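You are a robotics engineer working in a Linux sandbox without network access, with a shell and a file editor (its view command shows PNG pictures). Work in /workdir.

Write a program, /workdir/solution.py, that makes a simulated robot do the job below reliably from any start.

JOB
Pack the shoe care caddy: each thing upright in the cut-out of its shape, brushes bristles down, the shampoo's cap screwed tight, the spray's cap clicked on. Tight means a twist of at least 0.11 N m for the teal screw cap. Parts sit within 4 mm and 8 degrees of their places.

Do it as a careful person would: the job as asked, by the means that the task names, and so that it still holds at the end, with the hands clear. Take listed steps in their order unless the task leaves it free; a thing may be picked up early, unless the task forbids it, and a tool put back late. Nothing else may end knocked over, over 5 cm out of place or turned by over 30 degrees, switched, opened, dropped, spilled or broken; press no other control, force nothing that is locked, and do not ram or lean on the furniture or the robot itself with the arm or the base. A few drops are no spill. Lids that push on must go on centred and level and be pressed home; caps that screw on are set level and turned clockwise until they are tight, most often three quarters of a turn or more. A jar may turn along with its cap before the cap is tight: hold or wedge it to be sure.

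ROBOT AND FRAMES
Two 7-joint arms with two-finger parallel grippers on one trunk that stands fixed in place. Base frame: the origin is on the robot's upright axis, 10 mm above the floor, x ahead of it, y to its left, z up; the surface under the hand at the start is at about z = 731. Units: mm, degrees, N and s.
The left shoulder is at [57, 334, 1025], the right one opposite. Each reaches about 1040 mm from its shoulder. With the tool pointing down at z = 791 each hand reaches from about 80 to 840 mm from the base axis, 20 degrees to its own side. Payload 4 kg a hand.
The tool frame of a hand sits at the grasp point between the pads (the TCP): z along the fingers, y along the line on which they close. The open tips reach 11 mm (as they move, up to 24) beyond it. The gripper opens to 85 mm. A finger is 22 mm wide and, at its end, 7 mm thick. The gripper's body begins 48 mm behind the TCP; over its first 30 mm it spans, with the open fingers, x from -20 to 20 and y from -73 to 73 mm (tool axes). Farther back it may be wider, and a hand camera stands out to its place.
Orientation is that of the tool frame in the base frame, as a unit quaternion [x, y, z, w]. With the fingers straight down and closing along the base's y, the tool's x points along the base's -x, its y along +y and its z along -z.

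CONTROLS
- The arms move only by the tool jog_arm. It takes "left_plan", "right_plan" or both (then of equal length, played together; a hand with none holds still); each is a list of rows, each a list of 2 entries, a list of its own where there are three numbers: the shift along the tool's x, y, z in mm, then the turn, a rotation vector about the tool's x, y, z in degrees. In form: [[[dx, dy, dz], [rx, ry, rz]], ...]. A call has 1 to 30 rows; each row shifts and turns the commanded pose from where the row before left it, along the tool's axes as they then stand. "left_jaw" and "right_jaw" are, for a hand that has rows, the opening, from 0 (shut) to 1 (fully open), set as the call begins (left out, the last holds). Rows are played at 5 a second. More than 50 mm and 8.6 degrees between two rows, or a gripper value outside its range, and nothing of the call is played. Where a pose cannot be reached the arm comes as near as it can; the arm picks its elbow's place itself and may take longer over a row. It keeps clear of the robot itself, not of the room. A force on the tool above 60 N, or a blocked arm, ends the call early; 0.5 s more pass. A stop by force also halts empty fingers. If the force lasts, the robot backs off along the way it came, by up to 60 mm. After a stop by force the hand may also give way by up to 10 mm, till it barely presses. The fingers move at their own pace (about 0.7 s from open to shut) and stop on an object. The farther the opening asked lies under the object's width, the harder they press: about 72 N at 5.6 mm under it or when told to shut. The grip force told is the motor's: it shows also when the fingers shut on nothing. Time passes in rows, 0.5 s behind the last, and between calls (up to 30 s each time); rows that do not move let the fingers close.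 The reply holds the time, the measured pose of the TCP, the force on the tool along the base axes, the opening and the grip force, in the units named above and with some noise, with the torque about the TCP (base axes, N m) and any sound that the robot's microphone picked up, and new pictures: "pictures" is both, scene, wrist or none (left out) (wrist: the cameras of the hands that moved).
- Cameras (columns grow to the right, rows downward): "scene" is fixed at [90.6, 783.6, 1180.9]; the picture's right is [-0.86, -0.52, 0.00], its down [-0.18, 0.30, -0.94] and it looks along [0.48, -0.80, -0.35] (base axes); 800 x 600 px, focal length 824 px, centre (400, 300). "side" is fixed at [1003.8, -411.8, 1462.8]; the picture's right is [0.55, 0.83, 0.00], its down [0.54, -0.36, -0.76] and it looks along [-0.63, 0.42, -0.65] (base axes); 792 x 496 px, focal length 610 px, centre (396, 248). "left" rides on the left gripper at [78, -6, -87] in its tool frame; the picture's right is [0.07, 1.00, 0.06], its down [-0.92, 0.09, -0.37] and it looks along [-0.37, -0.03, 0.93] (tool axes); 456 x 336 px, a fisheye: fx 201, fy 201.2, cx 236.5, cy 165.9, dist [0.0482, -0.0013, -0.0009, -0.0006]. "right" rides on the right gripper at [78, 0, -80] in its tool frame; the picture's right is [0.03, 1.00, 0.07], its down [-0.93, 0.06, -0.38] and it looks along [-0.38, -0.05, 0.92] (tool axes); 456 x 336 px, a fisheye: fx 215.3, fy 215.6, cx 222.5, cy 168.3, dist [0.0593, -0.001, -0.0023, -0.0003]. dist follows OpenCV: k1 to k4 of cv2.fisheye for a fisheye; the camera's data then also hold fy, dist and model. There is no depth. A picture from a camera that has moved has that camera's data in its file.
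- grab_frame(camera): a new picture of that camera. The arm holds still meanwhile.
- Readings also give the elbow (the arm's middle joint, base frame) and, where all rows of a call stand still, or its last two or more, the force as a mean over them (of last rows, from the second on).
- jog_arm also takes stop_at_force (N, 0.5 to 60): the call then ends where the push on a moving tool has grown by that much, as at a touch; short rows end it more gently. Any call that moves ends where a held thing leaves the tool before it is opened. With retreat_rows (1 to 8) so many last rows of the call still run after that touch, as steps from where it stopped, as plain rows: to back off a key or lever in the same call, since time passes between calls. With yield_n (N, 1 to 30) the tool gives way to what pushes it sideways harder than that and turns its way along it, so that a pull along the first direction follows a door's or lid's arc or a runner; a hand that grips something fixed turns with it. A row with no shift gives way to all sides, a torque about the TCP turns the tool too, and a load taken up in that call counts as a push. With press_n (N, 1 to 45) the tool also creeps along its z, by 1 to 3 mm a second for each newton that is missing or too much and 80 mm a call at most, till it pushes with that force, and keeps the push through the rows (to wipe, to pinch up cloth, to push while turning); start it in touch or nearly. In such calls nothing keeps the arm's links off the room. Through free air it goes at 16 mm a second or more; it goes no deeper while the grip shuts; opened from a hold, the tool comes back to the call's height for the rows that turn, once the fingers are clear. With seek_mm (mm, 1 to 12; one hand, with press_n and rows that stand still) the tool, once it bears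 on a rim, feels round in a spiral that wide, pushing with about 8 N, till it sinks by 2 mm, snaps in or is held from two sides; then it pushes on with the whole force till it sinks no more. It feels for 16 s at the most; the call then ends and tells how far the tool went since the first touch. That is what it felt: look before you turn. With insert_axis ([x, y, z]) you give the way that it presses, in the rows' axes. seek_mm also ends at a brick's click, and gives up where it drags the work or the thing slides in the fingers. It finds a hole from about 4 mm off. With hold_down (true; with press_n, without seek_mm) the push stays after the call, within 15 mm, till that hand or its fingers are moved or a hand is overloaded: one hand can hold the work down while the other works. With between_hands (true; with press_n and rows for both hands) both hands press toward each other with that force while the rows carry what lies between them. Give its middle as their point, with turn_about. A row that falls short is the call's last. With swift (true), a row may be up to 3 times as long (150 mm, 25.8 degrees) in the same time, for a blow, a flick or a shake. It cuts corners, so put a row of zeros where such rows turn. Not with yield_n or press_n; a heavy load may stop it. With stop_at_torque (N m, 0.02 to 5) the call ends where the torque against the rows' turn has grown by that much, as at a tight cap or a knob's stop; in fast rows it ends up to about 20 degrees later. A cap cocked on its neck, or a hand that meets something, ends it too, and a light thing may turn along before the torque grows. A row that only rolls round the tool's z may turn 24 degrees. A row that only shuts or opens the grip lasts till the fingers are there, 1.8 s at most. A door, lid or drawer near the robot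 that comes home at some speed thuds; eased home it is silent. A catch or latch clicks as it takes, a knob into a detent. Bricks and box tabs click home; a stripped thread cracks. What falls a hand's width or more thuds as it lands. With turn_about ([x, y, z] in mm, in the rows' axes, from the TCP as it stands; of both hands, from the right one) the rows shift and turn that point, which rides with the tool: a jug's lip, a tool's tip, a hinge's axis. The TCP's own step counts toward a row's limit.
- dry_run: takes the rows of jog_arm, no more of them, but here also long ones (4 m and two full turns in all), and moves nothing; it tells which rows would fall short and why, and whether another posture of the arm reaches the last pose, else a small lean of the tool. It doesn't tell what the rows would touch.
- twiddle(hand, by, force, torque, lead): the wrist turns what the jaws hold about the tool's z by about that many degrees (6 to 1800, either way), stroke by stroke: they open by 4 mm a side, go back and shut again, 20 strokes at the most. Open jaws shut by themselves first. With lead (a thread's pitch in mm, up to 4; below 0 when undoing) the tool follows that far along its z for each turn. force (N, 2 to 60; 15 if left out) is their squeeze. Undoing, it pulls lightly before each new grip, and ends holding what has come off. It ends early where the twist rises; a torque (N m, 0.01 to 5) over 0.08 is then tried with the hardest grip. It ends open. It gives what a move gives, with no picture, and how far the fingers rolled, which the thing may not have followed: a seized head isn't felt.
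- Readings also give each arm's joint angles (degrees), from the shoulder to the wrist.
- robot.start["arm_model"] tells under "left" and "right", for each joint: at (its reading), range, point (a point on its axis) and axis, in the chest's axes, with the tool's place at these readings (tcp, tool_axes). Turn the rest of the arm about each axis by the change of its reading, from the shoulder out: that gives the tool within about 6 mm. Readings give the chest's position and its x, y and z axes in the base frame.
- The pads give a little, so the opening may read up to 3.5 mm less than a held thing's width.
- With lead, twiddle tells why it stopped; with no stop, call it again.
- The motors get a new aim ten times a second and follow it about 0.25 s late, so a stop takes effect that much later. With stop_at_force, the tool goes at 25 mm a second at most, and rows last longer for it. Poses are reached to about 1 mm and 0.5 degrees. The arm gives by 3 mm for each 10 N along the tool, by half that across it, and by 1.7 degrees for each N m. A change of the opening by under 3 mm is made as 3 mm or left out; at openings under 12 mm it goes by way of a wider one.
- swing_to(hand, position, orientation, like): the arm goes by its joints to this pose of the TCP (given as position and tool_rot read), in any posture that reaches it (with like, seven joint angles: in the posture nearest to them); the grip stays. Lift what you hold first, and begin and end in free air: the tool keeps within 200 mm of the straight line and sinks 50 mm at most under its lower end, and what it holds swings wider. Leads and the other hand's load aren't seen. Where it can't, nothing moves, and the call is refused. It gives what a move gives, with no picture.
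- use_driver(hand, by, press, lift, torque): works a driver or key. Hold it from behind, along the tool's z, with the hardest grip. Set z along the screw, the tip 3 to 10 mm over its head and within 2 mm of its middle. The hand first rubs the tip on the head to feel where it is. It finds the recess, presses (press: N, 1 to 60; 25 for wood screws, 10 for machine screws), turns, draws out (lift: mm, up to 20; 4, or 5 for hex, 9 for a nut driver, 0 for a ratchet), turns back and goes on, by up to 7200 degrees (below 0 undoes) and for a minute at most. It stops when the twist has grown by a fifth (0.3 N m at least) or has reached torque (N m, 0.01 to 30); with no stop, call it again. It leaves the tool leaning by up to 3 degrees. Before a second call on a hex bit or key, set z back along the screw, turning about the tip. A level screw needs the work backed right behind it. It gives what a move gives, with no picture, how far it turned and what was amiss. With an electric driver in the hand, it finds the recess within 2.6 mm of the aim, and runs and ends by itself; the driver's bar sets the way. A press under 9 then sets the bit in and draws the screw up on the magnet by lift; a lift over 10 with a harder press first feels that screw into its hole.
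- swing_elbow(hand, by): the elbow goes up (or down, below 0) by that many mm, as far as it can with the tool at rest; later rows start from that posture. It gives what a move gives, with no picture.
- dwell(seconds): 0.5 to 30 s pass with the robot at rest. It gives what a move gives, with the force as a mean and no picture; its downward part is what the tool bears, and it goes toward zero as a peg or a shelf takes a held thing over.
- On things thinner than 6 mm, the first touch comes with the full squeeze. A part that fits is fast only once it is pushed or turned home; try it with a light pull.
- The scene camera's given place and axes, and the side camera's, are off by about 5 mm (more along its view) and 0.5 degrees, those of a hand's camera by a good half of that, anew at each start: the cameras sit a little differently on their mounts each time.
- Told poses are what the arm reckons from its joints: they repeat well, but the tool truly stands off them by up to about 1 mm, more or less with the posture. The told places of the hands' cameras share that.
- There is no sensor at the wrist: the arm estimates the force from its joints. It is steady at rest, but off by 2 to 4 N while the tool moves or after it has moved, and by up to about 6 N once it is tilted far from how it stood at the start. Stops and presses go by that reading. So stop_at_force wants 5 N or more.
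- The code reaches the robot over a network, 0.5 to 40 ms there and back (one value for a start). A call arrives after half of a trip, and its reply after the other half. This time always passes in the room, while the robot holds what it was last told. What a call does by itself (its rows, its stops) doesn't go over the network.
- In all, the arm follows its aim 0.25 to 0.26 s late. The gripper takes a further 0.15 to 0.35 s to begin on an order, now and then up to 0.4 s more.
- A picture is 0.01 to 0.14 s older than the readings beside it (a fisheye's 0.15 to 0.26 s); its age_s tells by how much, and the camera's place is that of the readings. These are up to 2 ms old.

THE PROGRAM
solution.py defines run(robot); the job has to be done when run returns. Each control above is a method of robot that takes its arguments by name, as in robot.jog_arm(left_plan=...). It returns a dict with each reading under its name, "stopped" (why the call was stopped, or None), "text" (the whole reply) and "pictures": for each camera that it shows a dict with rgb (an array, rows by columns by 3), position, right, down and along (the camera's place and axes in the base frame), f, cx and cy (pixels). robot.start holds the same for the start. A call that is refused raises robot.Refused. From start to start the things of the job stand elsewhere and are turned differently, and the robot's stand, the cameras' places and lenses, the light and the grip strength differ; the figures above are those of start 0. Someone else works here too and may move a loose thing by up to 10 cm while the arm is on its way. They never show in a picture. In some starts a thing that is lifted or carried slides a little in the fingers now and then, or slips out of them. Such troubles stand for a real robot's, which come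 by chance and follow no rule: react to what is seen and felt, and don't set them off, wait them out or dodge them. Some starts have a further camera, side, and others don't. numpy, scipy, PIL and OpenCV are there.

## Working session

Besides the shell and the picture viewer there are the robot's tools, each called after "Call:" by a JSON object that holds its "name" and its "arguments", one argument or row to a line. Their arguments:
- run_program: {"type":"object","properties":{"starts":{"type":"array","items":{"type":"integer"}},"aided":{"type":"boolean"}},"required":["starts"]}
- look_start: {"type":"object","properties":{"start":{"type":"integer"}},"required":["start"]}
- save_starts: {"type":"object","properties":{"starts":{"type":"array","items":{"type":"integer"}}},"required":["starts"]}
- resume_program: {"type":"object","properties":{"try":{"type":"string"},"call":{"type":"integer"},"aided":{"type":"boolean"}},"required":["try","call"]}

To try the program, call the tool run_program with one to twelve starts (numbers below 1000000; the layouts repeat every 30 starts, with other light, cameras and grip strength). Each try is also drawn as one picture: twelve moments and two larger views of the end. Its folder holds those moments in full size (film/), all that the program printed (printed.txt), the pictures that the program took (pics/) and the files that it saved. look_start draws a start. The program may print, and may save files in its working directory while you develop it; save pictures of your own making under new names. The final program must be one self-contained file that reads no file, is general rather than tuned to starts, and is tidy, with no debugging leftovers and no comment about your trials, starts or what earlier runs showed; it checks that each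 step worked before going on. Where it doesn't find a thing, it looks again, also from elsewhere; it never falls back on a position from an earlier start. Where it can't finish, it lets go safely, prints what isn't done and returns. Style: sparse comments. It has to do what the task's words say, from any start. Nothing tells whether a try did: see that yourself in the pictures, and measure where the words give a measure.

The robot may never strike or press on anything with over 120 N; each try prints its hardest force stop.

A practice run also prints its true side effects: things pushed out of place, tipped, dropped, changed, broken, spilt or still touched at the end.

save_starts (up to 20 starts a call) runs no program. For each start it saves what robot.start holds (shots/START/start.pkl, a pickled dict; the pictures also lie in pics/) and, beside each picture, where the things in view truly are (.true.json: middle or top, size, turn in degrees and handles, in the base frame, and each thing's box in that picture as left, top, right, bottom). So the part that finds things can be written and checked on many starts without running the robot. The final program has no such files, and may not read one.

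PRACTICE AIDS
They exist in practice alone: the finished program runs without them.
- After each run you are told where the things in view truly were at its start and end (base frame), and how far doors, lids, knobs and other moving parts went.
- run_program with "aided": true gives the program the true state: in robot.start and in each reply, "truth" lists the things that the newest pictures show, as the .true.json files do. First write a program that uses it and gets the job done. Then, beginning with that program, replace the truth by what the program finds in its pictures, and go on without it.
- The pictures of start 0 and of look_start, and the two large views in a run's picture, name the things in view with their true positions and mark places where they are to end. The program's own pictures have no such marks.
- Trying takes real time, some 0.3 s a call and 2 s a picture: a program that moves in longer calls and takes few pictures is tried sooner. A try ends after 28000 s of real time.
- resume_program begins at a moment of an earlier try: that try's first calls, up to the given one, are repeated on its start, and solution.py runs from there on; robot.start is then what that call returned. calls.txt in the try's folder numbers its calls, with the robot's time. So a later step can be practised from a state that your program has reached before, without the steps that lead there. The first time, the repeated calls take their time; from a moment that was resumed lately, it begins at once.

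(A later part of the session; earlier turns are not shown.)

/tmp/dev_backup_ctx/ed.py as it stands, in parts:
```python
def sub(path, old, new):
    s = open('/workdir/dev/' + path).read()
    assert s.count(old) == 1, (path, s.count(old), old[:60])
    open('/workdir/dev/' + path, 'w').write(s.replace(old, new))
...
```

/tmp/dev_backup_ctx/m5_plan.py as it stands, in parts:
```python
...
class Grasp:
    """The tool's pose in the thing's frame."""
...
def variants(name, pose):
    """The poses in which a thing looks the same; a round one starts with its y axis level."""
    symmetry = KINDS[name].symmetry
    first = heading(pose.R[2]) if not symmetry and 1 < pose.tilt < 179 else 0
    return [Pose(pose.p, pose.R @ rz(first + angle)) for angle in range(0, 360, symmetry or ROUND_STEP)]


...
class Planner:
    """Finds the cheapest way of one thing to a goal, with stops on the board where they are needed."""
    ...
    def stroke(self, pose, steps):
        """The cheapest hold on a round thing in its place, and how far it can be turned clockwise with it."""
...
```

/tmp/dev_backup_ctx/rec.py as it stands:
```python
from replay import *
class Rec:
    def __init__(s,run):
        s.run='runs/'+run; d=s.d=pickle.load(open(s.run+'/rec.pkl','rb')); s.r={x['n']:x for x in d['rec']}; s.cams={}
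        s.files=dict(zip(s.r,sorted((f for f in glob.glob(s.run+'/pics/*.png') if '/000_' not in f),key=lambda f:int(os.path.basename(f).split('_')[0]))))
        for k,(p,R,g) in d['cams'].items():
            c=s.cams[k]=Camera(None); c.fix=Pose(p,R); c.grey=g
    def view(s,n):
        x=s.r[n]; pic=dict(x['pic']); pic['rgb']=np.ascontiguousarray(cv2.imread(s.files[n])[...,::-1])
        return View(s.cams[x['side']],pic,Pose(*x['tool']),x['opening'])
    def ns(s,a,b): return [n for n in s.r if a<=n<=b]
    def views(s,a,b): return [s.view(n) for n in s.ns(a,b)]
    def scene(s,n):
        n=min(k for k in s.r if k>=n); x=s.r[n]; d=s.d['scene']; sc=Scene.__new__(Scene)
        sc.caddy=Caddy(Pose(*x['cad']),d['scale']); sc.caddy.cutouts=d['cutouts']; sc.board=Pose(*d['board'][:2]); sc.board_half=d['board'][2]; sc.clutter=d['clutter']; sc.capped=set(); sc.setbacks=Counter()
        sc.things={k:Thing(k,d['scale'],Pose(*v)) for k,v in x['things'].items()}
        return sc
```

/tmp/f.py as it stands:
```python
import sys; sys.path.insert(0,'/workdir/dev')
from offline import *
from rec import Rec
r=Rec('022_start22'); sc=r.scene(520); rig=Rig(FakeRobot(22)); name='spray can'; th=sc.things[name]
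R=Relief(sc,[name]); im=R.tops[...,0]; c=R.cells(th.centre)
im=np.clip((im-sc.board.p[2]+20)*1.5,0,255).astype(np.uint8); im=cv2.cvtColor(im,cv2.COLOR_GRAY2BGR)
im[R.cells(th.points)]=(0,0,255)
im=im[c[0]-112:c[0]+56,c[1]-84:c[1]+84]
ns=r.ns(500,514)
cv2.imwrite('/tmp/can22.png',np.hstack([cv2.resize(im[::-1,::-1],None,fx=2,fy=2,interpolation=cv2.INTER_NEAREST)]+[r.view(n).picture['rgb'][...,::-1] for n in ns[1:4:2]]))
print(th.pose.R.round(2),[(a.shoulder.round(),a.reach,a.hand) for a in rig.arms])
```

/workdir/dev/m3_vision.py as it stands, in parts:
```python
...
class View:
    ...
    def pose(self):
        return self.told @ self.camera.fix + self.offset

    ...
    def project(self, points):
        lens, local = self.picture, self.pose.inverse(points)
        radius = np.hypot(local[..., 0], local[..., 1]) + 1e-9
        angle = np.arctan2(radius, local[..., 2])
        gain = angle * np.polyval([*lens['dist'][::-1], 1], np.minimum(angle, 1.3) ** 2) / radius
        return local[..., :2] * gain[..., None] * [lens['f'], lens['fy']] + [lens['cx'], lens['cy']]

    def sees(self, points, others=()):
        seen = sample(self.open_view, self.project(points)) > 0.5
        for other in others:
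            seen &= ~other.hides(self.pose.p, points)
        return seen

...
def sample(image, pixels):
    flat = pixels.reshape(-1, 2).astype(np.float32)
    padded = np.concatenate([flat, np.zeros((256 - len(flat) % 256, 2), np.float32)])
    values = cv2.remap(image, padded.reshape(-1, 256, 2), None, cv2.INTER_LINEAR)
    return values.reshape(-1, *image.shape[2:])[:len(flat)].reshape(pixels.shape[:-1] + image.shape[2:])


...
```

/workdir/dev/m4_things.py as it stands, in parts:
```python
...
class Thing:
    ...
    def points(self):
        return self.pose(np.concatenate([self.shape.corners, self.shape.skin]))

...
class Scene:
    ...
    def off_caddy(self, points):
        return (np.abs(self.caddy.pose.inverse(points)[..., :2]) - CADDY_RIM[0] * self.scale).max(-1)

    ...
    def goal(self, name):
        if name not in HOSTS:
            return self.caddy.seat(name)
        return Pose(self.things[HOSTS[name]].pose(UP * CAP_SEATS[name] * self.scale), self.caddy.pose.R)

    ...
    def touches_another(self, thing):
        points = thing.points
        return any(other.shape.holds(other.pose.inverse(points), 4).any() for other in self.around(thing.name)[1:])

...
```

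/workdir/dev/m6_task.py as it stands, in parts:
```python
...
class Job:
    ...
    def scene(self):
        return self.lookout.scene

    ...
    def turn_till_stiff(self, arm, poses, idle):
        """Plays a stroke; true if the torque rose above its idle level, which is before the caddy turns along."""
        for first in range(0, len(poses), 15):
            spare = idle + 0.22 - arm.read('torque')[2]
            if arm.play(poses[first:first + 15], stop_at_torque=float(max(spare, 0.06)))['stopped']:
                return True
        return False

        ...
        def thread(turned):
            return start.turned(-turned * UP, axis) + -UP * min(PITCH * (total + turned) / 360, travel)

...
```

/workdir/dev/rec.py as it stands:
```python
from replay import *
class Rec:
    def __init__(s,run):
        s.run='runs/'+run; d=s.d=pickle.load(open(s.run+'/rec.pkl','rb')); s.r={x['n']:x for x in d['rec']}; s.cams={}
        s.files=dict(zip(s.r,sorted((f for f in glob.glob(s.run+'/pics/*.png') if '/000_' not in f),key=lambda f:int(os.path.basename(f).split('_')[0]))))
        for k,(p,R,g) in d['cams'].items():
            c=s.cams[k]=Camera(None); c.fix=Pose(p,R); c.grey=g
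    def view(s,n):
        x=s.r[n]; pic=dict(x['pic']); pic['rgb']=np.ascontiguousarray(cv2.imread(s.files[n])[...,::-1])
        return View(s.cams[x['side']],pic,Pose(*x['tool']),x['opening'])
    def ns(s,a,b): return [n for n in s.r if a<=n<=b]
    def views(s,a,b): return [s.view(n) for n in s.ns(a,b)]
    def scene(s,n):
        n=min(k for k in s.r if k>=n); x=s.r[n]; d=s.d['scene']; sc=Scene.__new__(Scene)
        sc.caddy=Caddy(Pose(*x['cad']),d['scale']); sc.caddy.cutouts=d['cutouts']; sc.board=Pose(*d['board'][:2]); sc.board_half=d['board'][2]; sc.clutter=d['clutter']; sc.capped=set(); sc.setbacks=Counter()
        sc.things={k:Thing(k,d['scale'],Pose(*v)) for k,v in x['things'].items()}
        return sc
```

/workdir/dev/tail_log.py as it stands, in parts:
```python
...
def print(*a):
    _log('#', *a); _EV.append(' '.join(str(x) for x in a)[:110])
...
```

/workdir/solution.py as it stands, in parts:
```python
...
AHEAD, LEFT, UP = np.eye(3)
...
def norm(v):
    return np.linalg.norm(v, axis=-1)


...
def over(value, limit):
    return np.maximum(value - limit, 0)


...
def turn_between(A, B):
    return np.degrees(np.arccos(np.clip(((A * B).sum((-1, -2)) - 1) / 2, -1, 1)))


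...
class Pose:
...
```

```bash
cd /workdir && wc -l solution.py && awk 'length>120 {print FILENAME": "FNR": "length": "$0}' dev/m*.py
```

```text
2086 solution.py
dev/m3_vision.py: 211: 123:             pixels = [sample(view.rgb, view.project(points[view.sees(points)])) for view in views if view.camera is camera]
dev/m4_things.py: 68: 125:                 shade, trend = np.log(sample(view.rgb, view.project(points))[:, 1] + 0.05), np.c_[patch, np.ones(len(patch))]
dev/m4_things.py: 264: 124:         return brink.min() < 8 and brink.max() > -8 or self.off_caddy(thing.points).min() < 5 or self.touches_another(thing)
dev/m5_plan.py: 89: 121:                     grasps.append(Grasp(pose, width, cost + (8 - bite) / 8 + over(12, contact) / 3 + over(9, depth) / 2))
dev/m5_plan.py: 247: 125:                 skew = norm(pad[under & (sides[0] > left - 0.7), None] - pad[under & (sides[1] > right - 0.7)]).min() / width
dev/m6_task.py: 339: 122:                 end = min(variants(thing.name, self.scene.goal(thing.name)), key=lambda pose: turn_between(pose.R, end.R))
dev/m6_task.py: 499: 121:         move, angle = Planner(self.scene, self.arms, cap.name, upright).stroke(Pose(cap.pose.p, np.eye(3)), range(2, 13))
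dev/m6_task.py: 513: 123:             stiff = self.turn_till_stiff(arm, [thread(step) + -0.6 * UP for step in range(3, angle + 1, 3)], np.mean(idle))
dev/m6_task.py: 615: 121:                 print(f'Not done: {name} ({self.troubles.get(name) or self.troubles.get("caddy", "not in its place")}).')
dev/mk_drop.py: 3: 149: N=dict(e='eraser',o='oval brush',b='sole brush',t='wax tin',w='whitener stick',p='lace packet',s='shampoo',c='screw cap',n='spray can',k='spray cap')
dev/mk_drop.py: 5: 176:     d=pickle.load(open(f'/workdir/shots/{s}/start.pkl','rb')); keys[tuple(d['left_position'])+tuple(d['right_position'])]=[N[c] if c in N else 'shove '+N[c.lower()] for c in k]
dev/mk_stress.py: 4: 123:     d=pickle.load(open(f'/workdir/shots/{s}/start.pkl','rb')); keys[tuple(d['left_position'])+tuple(d['right_position'])]=k
dev/mont.py: 11: 123:     mont([x['pic']['rgb'] for x in sel],'viz/a.png',5 if len(sel)>12 else 4 if len(sel)>6 else 3,0.8 if len(sel)>12 else 1)
dev/motion.py: 88: 134:         return [(p0 + (p1 - p0) * k, turn(lean0 + (lean1 - lean0) * k) @ rz(yaw0 + spin * k) @ DOWN) for k in np.arange(1, n + 1) / n]
dev/motion.py: 105: 209:         print(self.side, 'go', p.round(1), 'err', (self.p - p).round(2), turn_of(self.R @ R.T).round(2), 'q', rep[self.side + '_joint angles'], 'pred', q.round(), rep['stopped'], 't', rep['time_s'], len(rows))
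dev/motion.py: 120: 247:         print(tag, s[h + '_position'], 'yaw %.1f' % lean_and_yaw(self.R)[1], 'F', s[h + '_contact_force'], s.get(h + '_mean force'), 'T', s[h + '_torque'], 'w', s[h + '_gripper_width'], s[h + '_grasp_force'], 't', s['time_s'], s['stopped'], extra)
dev/motion.py: 144: 165:         self.shots.append(dict(cam=cam, tag=tag, pic=pic, state={k: v for k, v in self.state.items() if k not in ('pictures', 'truth', 'text')}, truth=dict(self.T)))
```

```bash
cd /workdir && cat dev/build.py && grep -n '#' solution.py | head -120
```

```text
import sys,glob
parts=sorted(glob.glob('/workdir/dev/m[0-9]_*.py'))
src=''.join(open(p).read() for p in parts)
open('/workdir/dev/sol.py','w').write(src)
if len(sys.argv)>1:
    tail='' if sys.argv[1]=='final' else open(sys.argv[1]).read()
    open('/workdir/solution.py','w').write(src+tail)
    print('solution.py',(src+tail).count('\n'),'lines')
24:# ---------------------------------------------------------------- geometry
123:# ---------------------------------------------------------------- robot
279:        # Rows start from the commanded pose, which is not told: it is tracked, and drawn toward the readings.
325:# ---------------------------------------------------------------- shapes
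405:# Hue and its tolerance; saturation where the colour begins, is sure and ends; least and most brightness (foam: 1).
565:# ---------------------------------------------------------------- pictures
724:# ---------------------------------------------------------------- caddy
846:# ---------------------------------------------------------------- things
1114:            # Rings that lie close together along a thing's axis are easily taken for each other.
1190:# ---------------------------------------------------------------- planning
1196:# Sideways margin, upward margin, and the cost of coming that near.
1307:        # After a setback the choice is shaken up, so that the same grasp is not tried over and over.
1464:# ---------------------------------------------------------------- looking
1640:# ---------------------------------------------------------------- packing
1731:        # The pads centre and square the thing; along them it stays where it was.
1913:        # The thing may turn between the pads, so they close step by step.
1931:            # What rolls keeps up with only half of the stroke, which is therefore short and begins behind its top.
2004:                # The arm gives sideways under the load, so each push first steers back to the middle.
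```

```bash
cd /workdir && for spec in m3_vision:211 m4_things:68 m4_things:264 m5_plan:89 m5_plan:247 m6_task:339 m6_task:499 m6_task:513 m6_task:615; do f=${spec%%:*}; n=${spec##*:}; echo "== $f $n"; sed -n "$((n-3)),$((n+3))p" dev/$f.py; done
```

```text
== m3_vision 211
        """Takes each camera's idea of grey from the foam."""
        points = self.pose(at_height(rim_points(grown(CADDY_FOAM, -7), 5.0)[0], 0) * self.scale)
        for camera in {view.camera for view in views}:
            pixels = [sample(view.rgb, view.project(points[view.sees(points)])) for view in views if view.camera is camera]
            camera.grey = np.median(np.concatenate(pixels), axis=0)

    def trace(self, view, name, reach, others):
== m4_things 68
            way = view.pose.p - points.mean(0)
            facing = dot(self.pose.R @ normal, unit(way))
            if facing > 0.3 and view.sees(points, others).all():
                shade, trend = np.log(sample(view.rgb, view.project(points))[:, 1] + 0.05), np.c_[patch, np.ones(len(patch))]
                spread = np.std(shade - trend @ np.linalg.lstsq(trend, shade, rcond=None)[0])
                total += (min(spread, 0.2) - 0.06) * (facing * 200 / norm(way)) ** 2
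        return total
== m4_things 264
    def propped(self, thing):
        """Whether there is anything at hand that the thing could lean on."""
        brink = self.off_board(thing.corners)
        return brink.min() < 8 and brink.max() > -8 or self.off_caddy(thing.points).min() < 5 or self.touches_another(thing)

    def settle(self, thing, views, reaches=(6, 6, 4, 3, 2)):
        """The pose after a free fit, or level on the ground where the pictures allow that as well."""
== m5_plan 89
            if len(touching) and width < OPEN - 4 and pose.inverse(shape.corners)[:, 2].min() > -35:
                contact, depth = norm(np.ptp(touching, axis=0)), tip_reach(width) - touching[:, 2].min()
                if contact > 6 and depth > 5:
                    grasps.append(Grasp(pose, width, cost + (8 - bite) / 8 + over(12, contact) / 3 + over(9, depth) / 2))
    return grasps


== m5_plan 247
                if not 10 < left + right < OPEN - 8:
                    continue
                width, taper = round(left + right), left + right - sum(side[inner].max() for side in sides)
                skew = norm(pad[under & (sides[0] > left - 0.7), None] - pad[under & (sides[1] > right - 0.7)]).min() / width
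                tool = top + R @ [0, (left - right) / 2, bite - tip_reach(width)]
                if taper < 2.2 and skew < 0.4 and np.isfinite(self.relief.cost(tool(gripping_hand(width)))):
                    grasps.append(Grasp(own @ tool, width, 2 * taper + 12 * skew + 20 / bite))
== m6_task 339
            view = arm.look()
            arm.hold.follow(view, doubt)
            if self.scene.follow_caddy([view]) or recovered:
                end = min(variants(thing.name, self.scene.goal(thing.name)), key=lambda pose: turn_between(pose.R, end.R))
                if norm((thing.at(end).corners - thing.corners)[:, :2]).max() < 4:
                    return end
            else:
== m6_task 499
    def screw_tight(self, cap, views):
        """Turns the cap clockwise, stroke by stroke, till it holds a twist well above what is asked."""
        upright = [grasp for grasp in grasps_of(cap.name, cap.scale) if grasp.cost < 1]
        move, angle = Planner(self.scene, self.arms, cap.name, upright).stroke(Pose(cap.pose.p, np.eye(3)), range(2, 13))
        if np.isinf(move.cost):
            raise Setback('there is no room to turn the screw cap')
        arm, width, stops, total, idle, twists = move.arm, move.grasp.width, 0, 0, [], [0]
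== m6_task 513
        while total < 1300 and stops < 10:
            self.grip(arm, cap, width)
            idle.append(arm.read('torque')[2])
            stiff = self.turn_till_stiff(arm, [thread(step) + -0.6 * UP for step in range(3, angle + 1, 3)], np.mean(idle))
            turned = 90 - wrap(lean_and_yaw(arm.aim.R)[1] - lean_and_yaw(start.R)[1] + 90)
            stops, total = stops * (turned < 10) + stiff, total + turned
            if stiff:
== m6_task 615
            self.lookout.park(arm)
        for name in KINDS:
            if name not in self.done:
                print(f'Not done: {name} ({self.troubles.get(name) or self.troubles.get("caddy", "not in its place")}).')
        if len(self.done) == len(KINDS):
            print('The caddy is packed and both caps are on.')
```

```bash
cd /workdir/dev && cp ../solution.py /tmp/solution_before_wrap.py && python - <<'EOF'
from ed import *
sub('m3_vision.py',"""            pixels = [sample(view.rgb, view.project(points[view.sees(points)])) for view in views if view.camera is camera]
""","""            own = [view for view in views if view.camera is camera]
            pixels = [sample(view.rgb, view.project(points[view.sees(points)])) for view in own]
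""")
sub('m4_things.py',"""                shade, trend = np.log(sample(view.rgb, view.project(points))[:, 1] + 0.05), np.c_[patch, np.ones(len(patch))]
""","""                shade = np.log(sample(view.rgb, view.project(points))[:, 1] + 0.05)
                trend = np.c_[patch, np.ones(len(patch))]
""")
sub('m4_things.py',"""        return brink.min() < 8 and brink.max() > -8 or self.off_caddy(thing.points).min() < 5 or self.touches_another(thing)
""","""        at_brink = brink.min() < 8 and brink.max() > -8
        return at_brink or self.off_caddy(thing.points).min() < 5 or self.touches_another(thing)
""")
sub('m5_plan.py',"""                    grasps.append(Grasp(pose, width, cost + (8 - bite) / 8 + over(12, contact) / 3 + over(9, depth) / 2))
""","""                    weakness = (8 - bite) / 8 + over(12, contact) / 3 + over(9, depth) / 2
                    grasps.append(Grasp(pose, width, cost + weakness))
""")
sub('m5_plan.py',"""                skew = norm(pad[under & (sides[0] > left - 0.7), None] - pad[under & (sides[1] > right - 0.7)]).min() / width
""","""                left_touch, right_touch = pad[under & (sides[0] > left - 0.7)], pad[under & (sides[1] > right - 0.7)]
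                skew = norm(left_touch[:, None] - right_touch).min() / width
""")
sub('m6_task.py',"""                end = min(variants(thing.name, self.scene.goal(thing.name)), key=lambda pose: turn_between(pose.R, end.R))
""","""                ends = variants(thing.name, self.scene.goal(thing.name))
                end = min(ends, key=lambda pose: turn_between(pose.R, end.R))
""")
sub('m6_task.py',"""        move, angle = Planner(self.scene, self.arms, cap.name, upright).stroke(Pose(cap.pose.p, np.eye(3)), range(2, 13))
""","""        planner = Planner(self.scene, self.arms, cap.name, upright)
        move, angle = planner.stroke(Pose(cap.pose.p, np.eye(3)), range(2, 13))
""")
sub('m6_task.py',"""            stiff = self.turn_till_stiff(arm, [thread(step) + -0.6 * UP for step in range(3, angle + 1, 3)], np.mean(idle))
""","""            path = [thread(step) + -0.6 * UP for step in range(3, angle + 1, 3)]
            stiff = self.turn_till_stiff(arm, path, np.mean(idle))
""")
sub('m6_task.py',"""                print(f'Not done: {name} ({self.troubles.get(name) or self.troubles.get("caddy", "not in its place")}).')
""","""                reason = self.troubles.get(name) or self.troubles.get('caddy', 'not in its place')
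                print(f'Not done: {name} ({reason}).')
""")
EOF
cd /workdir && python dev/build.py final && awk 'length>120' solution.py | wc -l && python -m py_compile solution.py && diff /tmp/solution_before_wrap.py solution.py | grep '^>' ; sed -n 325,350p dev/m6_task.py; sed -n 498,545p dev/m6_task.py
```

```text
solution.py 2095 lines
0
>             own = [view for view in views if view.camera is camera]
>             pixels = [sample(view.rgb, view.project(points[view.sees(points)])) for view in own]
>                 shade = np.log(sample(view.rgb, view.project(points))[:, 1] + 0.05)
>                 trend = np.c_[patch, np.ones(len(patch))]
>         at_brink = brink.min() < 8 and brink.max() > -8
>         return at_brink or self.off_caddy(thing.points).min() < 5 or self.touches_another(thing)
>                     weakness = (8 - bite) / 8 + over(12, contact) / 3 + over(9, depth) / 2
>                     grasps.append(Grasp(pose, width, cost + weakness))
>                 left_touch, right_touch = pad[under & (sides[0] > left - 0.7)], pad[under & (sides[1] > right - 0.7)]
>                 skew = norm(left_touch[:, None] - right_touch).min() / width
>                 ends = variants(thing.name, self.scene.goal(thing.name))
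>                 end = min(ends, key=lambda pose: turn_between(pose.R, end.R))
>         planner = Planner(self.scene, self.arms, cap.name, upright)
>         move, angle = planner.stroke(Pose(cap.pose.p, np.eye(3)), range(2, 13))
>             path = [thread(step) + -0.6 * UP for step in range(3, angle + 1, 3)]
>             stiff = self.turn_till_stiff(arm, path, np.mean(idle))
>                 reason = self.troubles.get(name) or self.troubles.get('caddy', 'not in its place')
>                 print(f'Not done: {name} ({reason}).')

    def planner_for(self, arm):
        return Planner(self.scene, [arm], arm.hold.thing.name, [Grasp(arm.hold.pose.inverse, arm.hold.width, 0)])

    def hover(self, arm, doubt):
        """Carries the held thing over its seat, till a picture shows it there; gives the seat."""
        thing, recovered = arm.hold.thing, False
        for _ in range(5):
            if (end := self.planner_for(arm).add_goal().best_end()) is None:
                break
            self.carry(arm, end)
            view = arm.look()
            arm.hold.follow(view, doubt)
            if self.scene.follow_caddy([view]) or recovered:
                ends = variants(thing.name, self.scene.goal(thing.name))
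                end = min(ends, key=lambda pose: turn_between(pose.R, end.R))
                if norm((thing.at(end).corners - thing.corners)[:, :2]).max() < 4:
                    return end
            else:
                arm.move(arm.aim + UP * (self.lookout.ceiling - thing.corners[:, 2].min()), rest=1)
                self.still_held(arm)
                if not (recovered := self.lookout.recover_caddy(arm.look())):
                    break
        raise Setback(f'the {thing.name} could not be brought over its place')

    def deliver(self, arm):
        """Turns the cap clockwise, stroke by stroke, till it holds a twist well above what is asked."""
        upright = [grasp for grasp in grasps_of(cap.name, cap.scale) if grasp.cost < 1]
        planner = Planner(self.scene, self.arms, cap.name, upright)
        move, angle = planner.stroke(Pose(cap.pose.p, np.eye(3)), range(2, 13))
        if np.isinf(move.cost):
            raise Setback('there is no room to turn the screw cap')
        arm, width, stops, total, idle, twists = move.arm, move.grasp.width, 0, 0, [], [0]
        self.reach_for(cap, move, views)
        start, axis = cap.pose @ move.grasp.pose, cap.centre
        travel = over(cap.pose.p[2], self.scene.goal(cap.name).p[2])

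        def thread(turned):
            return start.turned(-turned * UP, axis) + -UP * min(PITCH * (total + turned) / 360, travel)

        while total < 1300 and stops < 10:
            self.grip(arm, cap, width)
            idle.append(arm.read('torque')[2])
            path = [thread(step) + -0.6 * UP for step in range(3, angle + 1, 3)]
            stiff = self.turn_till_stiff(arm, path, np.mean(idle))
            turned = 90 - wrap(lean_and_yaw(arm.aim.R)[1] - lean_and_yaw(start.R)[1] + 90)
            stops, total = stops * (turned < 10) + stiff, total + turned
            if stiff:
                twists.append(self.measure_twist(arm, axis, width, min(1 + 0.7 * stops, 5)))
                if twists[-1] > TIGHT + 0.14 or min(twists[-2:]) > TIGHT + 0.04:
                    return
            else:
                arm.set_jaw(width + JAW_ROOM)
            idle.append(arm.read('torque')[2])
            arm.play([thread(0).turned(-step * UP, axis) for step in np.linspace(turned, 0, int(abs(turned) / 8) + 2)])
        raise Setback('the screw cap did not get tight')

    def press_home(self, cap):
        """Presses on the middle of the cap with the shut finger tips till it clicks."""
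        tips = []
        for lean in (0, 15, -15, 30, -30):
            R = turn(lean * LEFT) @ DOWN
            tips.append(Grasp(Pose(UP * cap.shape.height - R @ [-11 * np.sign(R[2, 0]), 0, tip_reach(0)], R), 0.0, 0))
        move, _ = Planner(self.scene, self.arms, cap.name, tips).stroke(Pose(cap.pose.p, np.eye(3)), [0])
        if np.isinf(move.cost):
            raise Setback('the spray cap is out of reach')
        arm, goal = move.arm, move.start @ move.grasp.pose
        self.lookout.send(arm, goal + 15 * UP, 0)
        self.lookout.track(arm, cap, [])
        arm.move(goal + -6 * UP, step=1.5, stop_at_force=6)
        if arm.pose.p[2] < goal.p[2] - 3.5:
            raise Setback('the fingers did not meet the spray cap')
        for force in (14, 22, 30, 38, 44):
            if not self.rig.heard('snap'):
```

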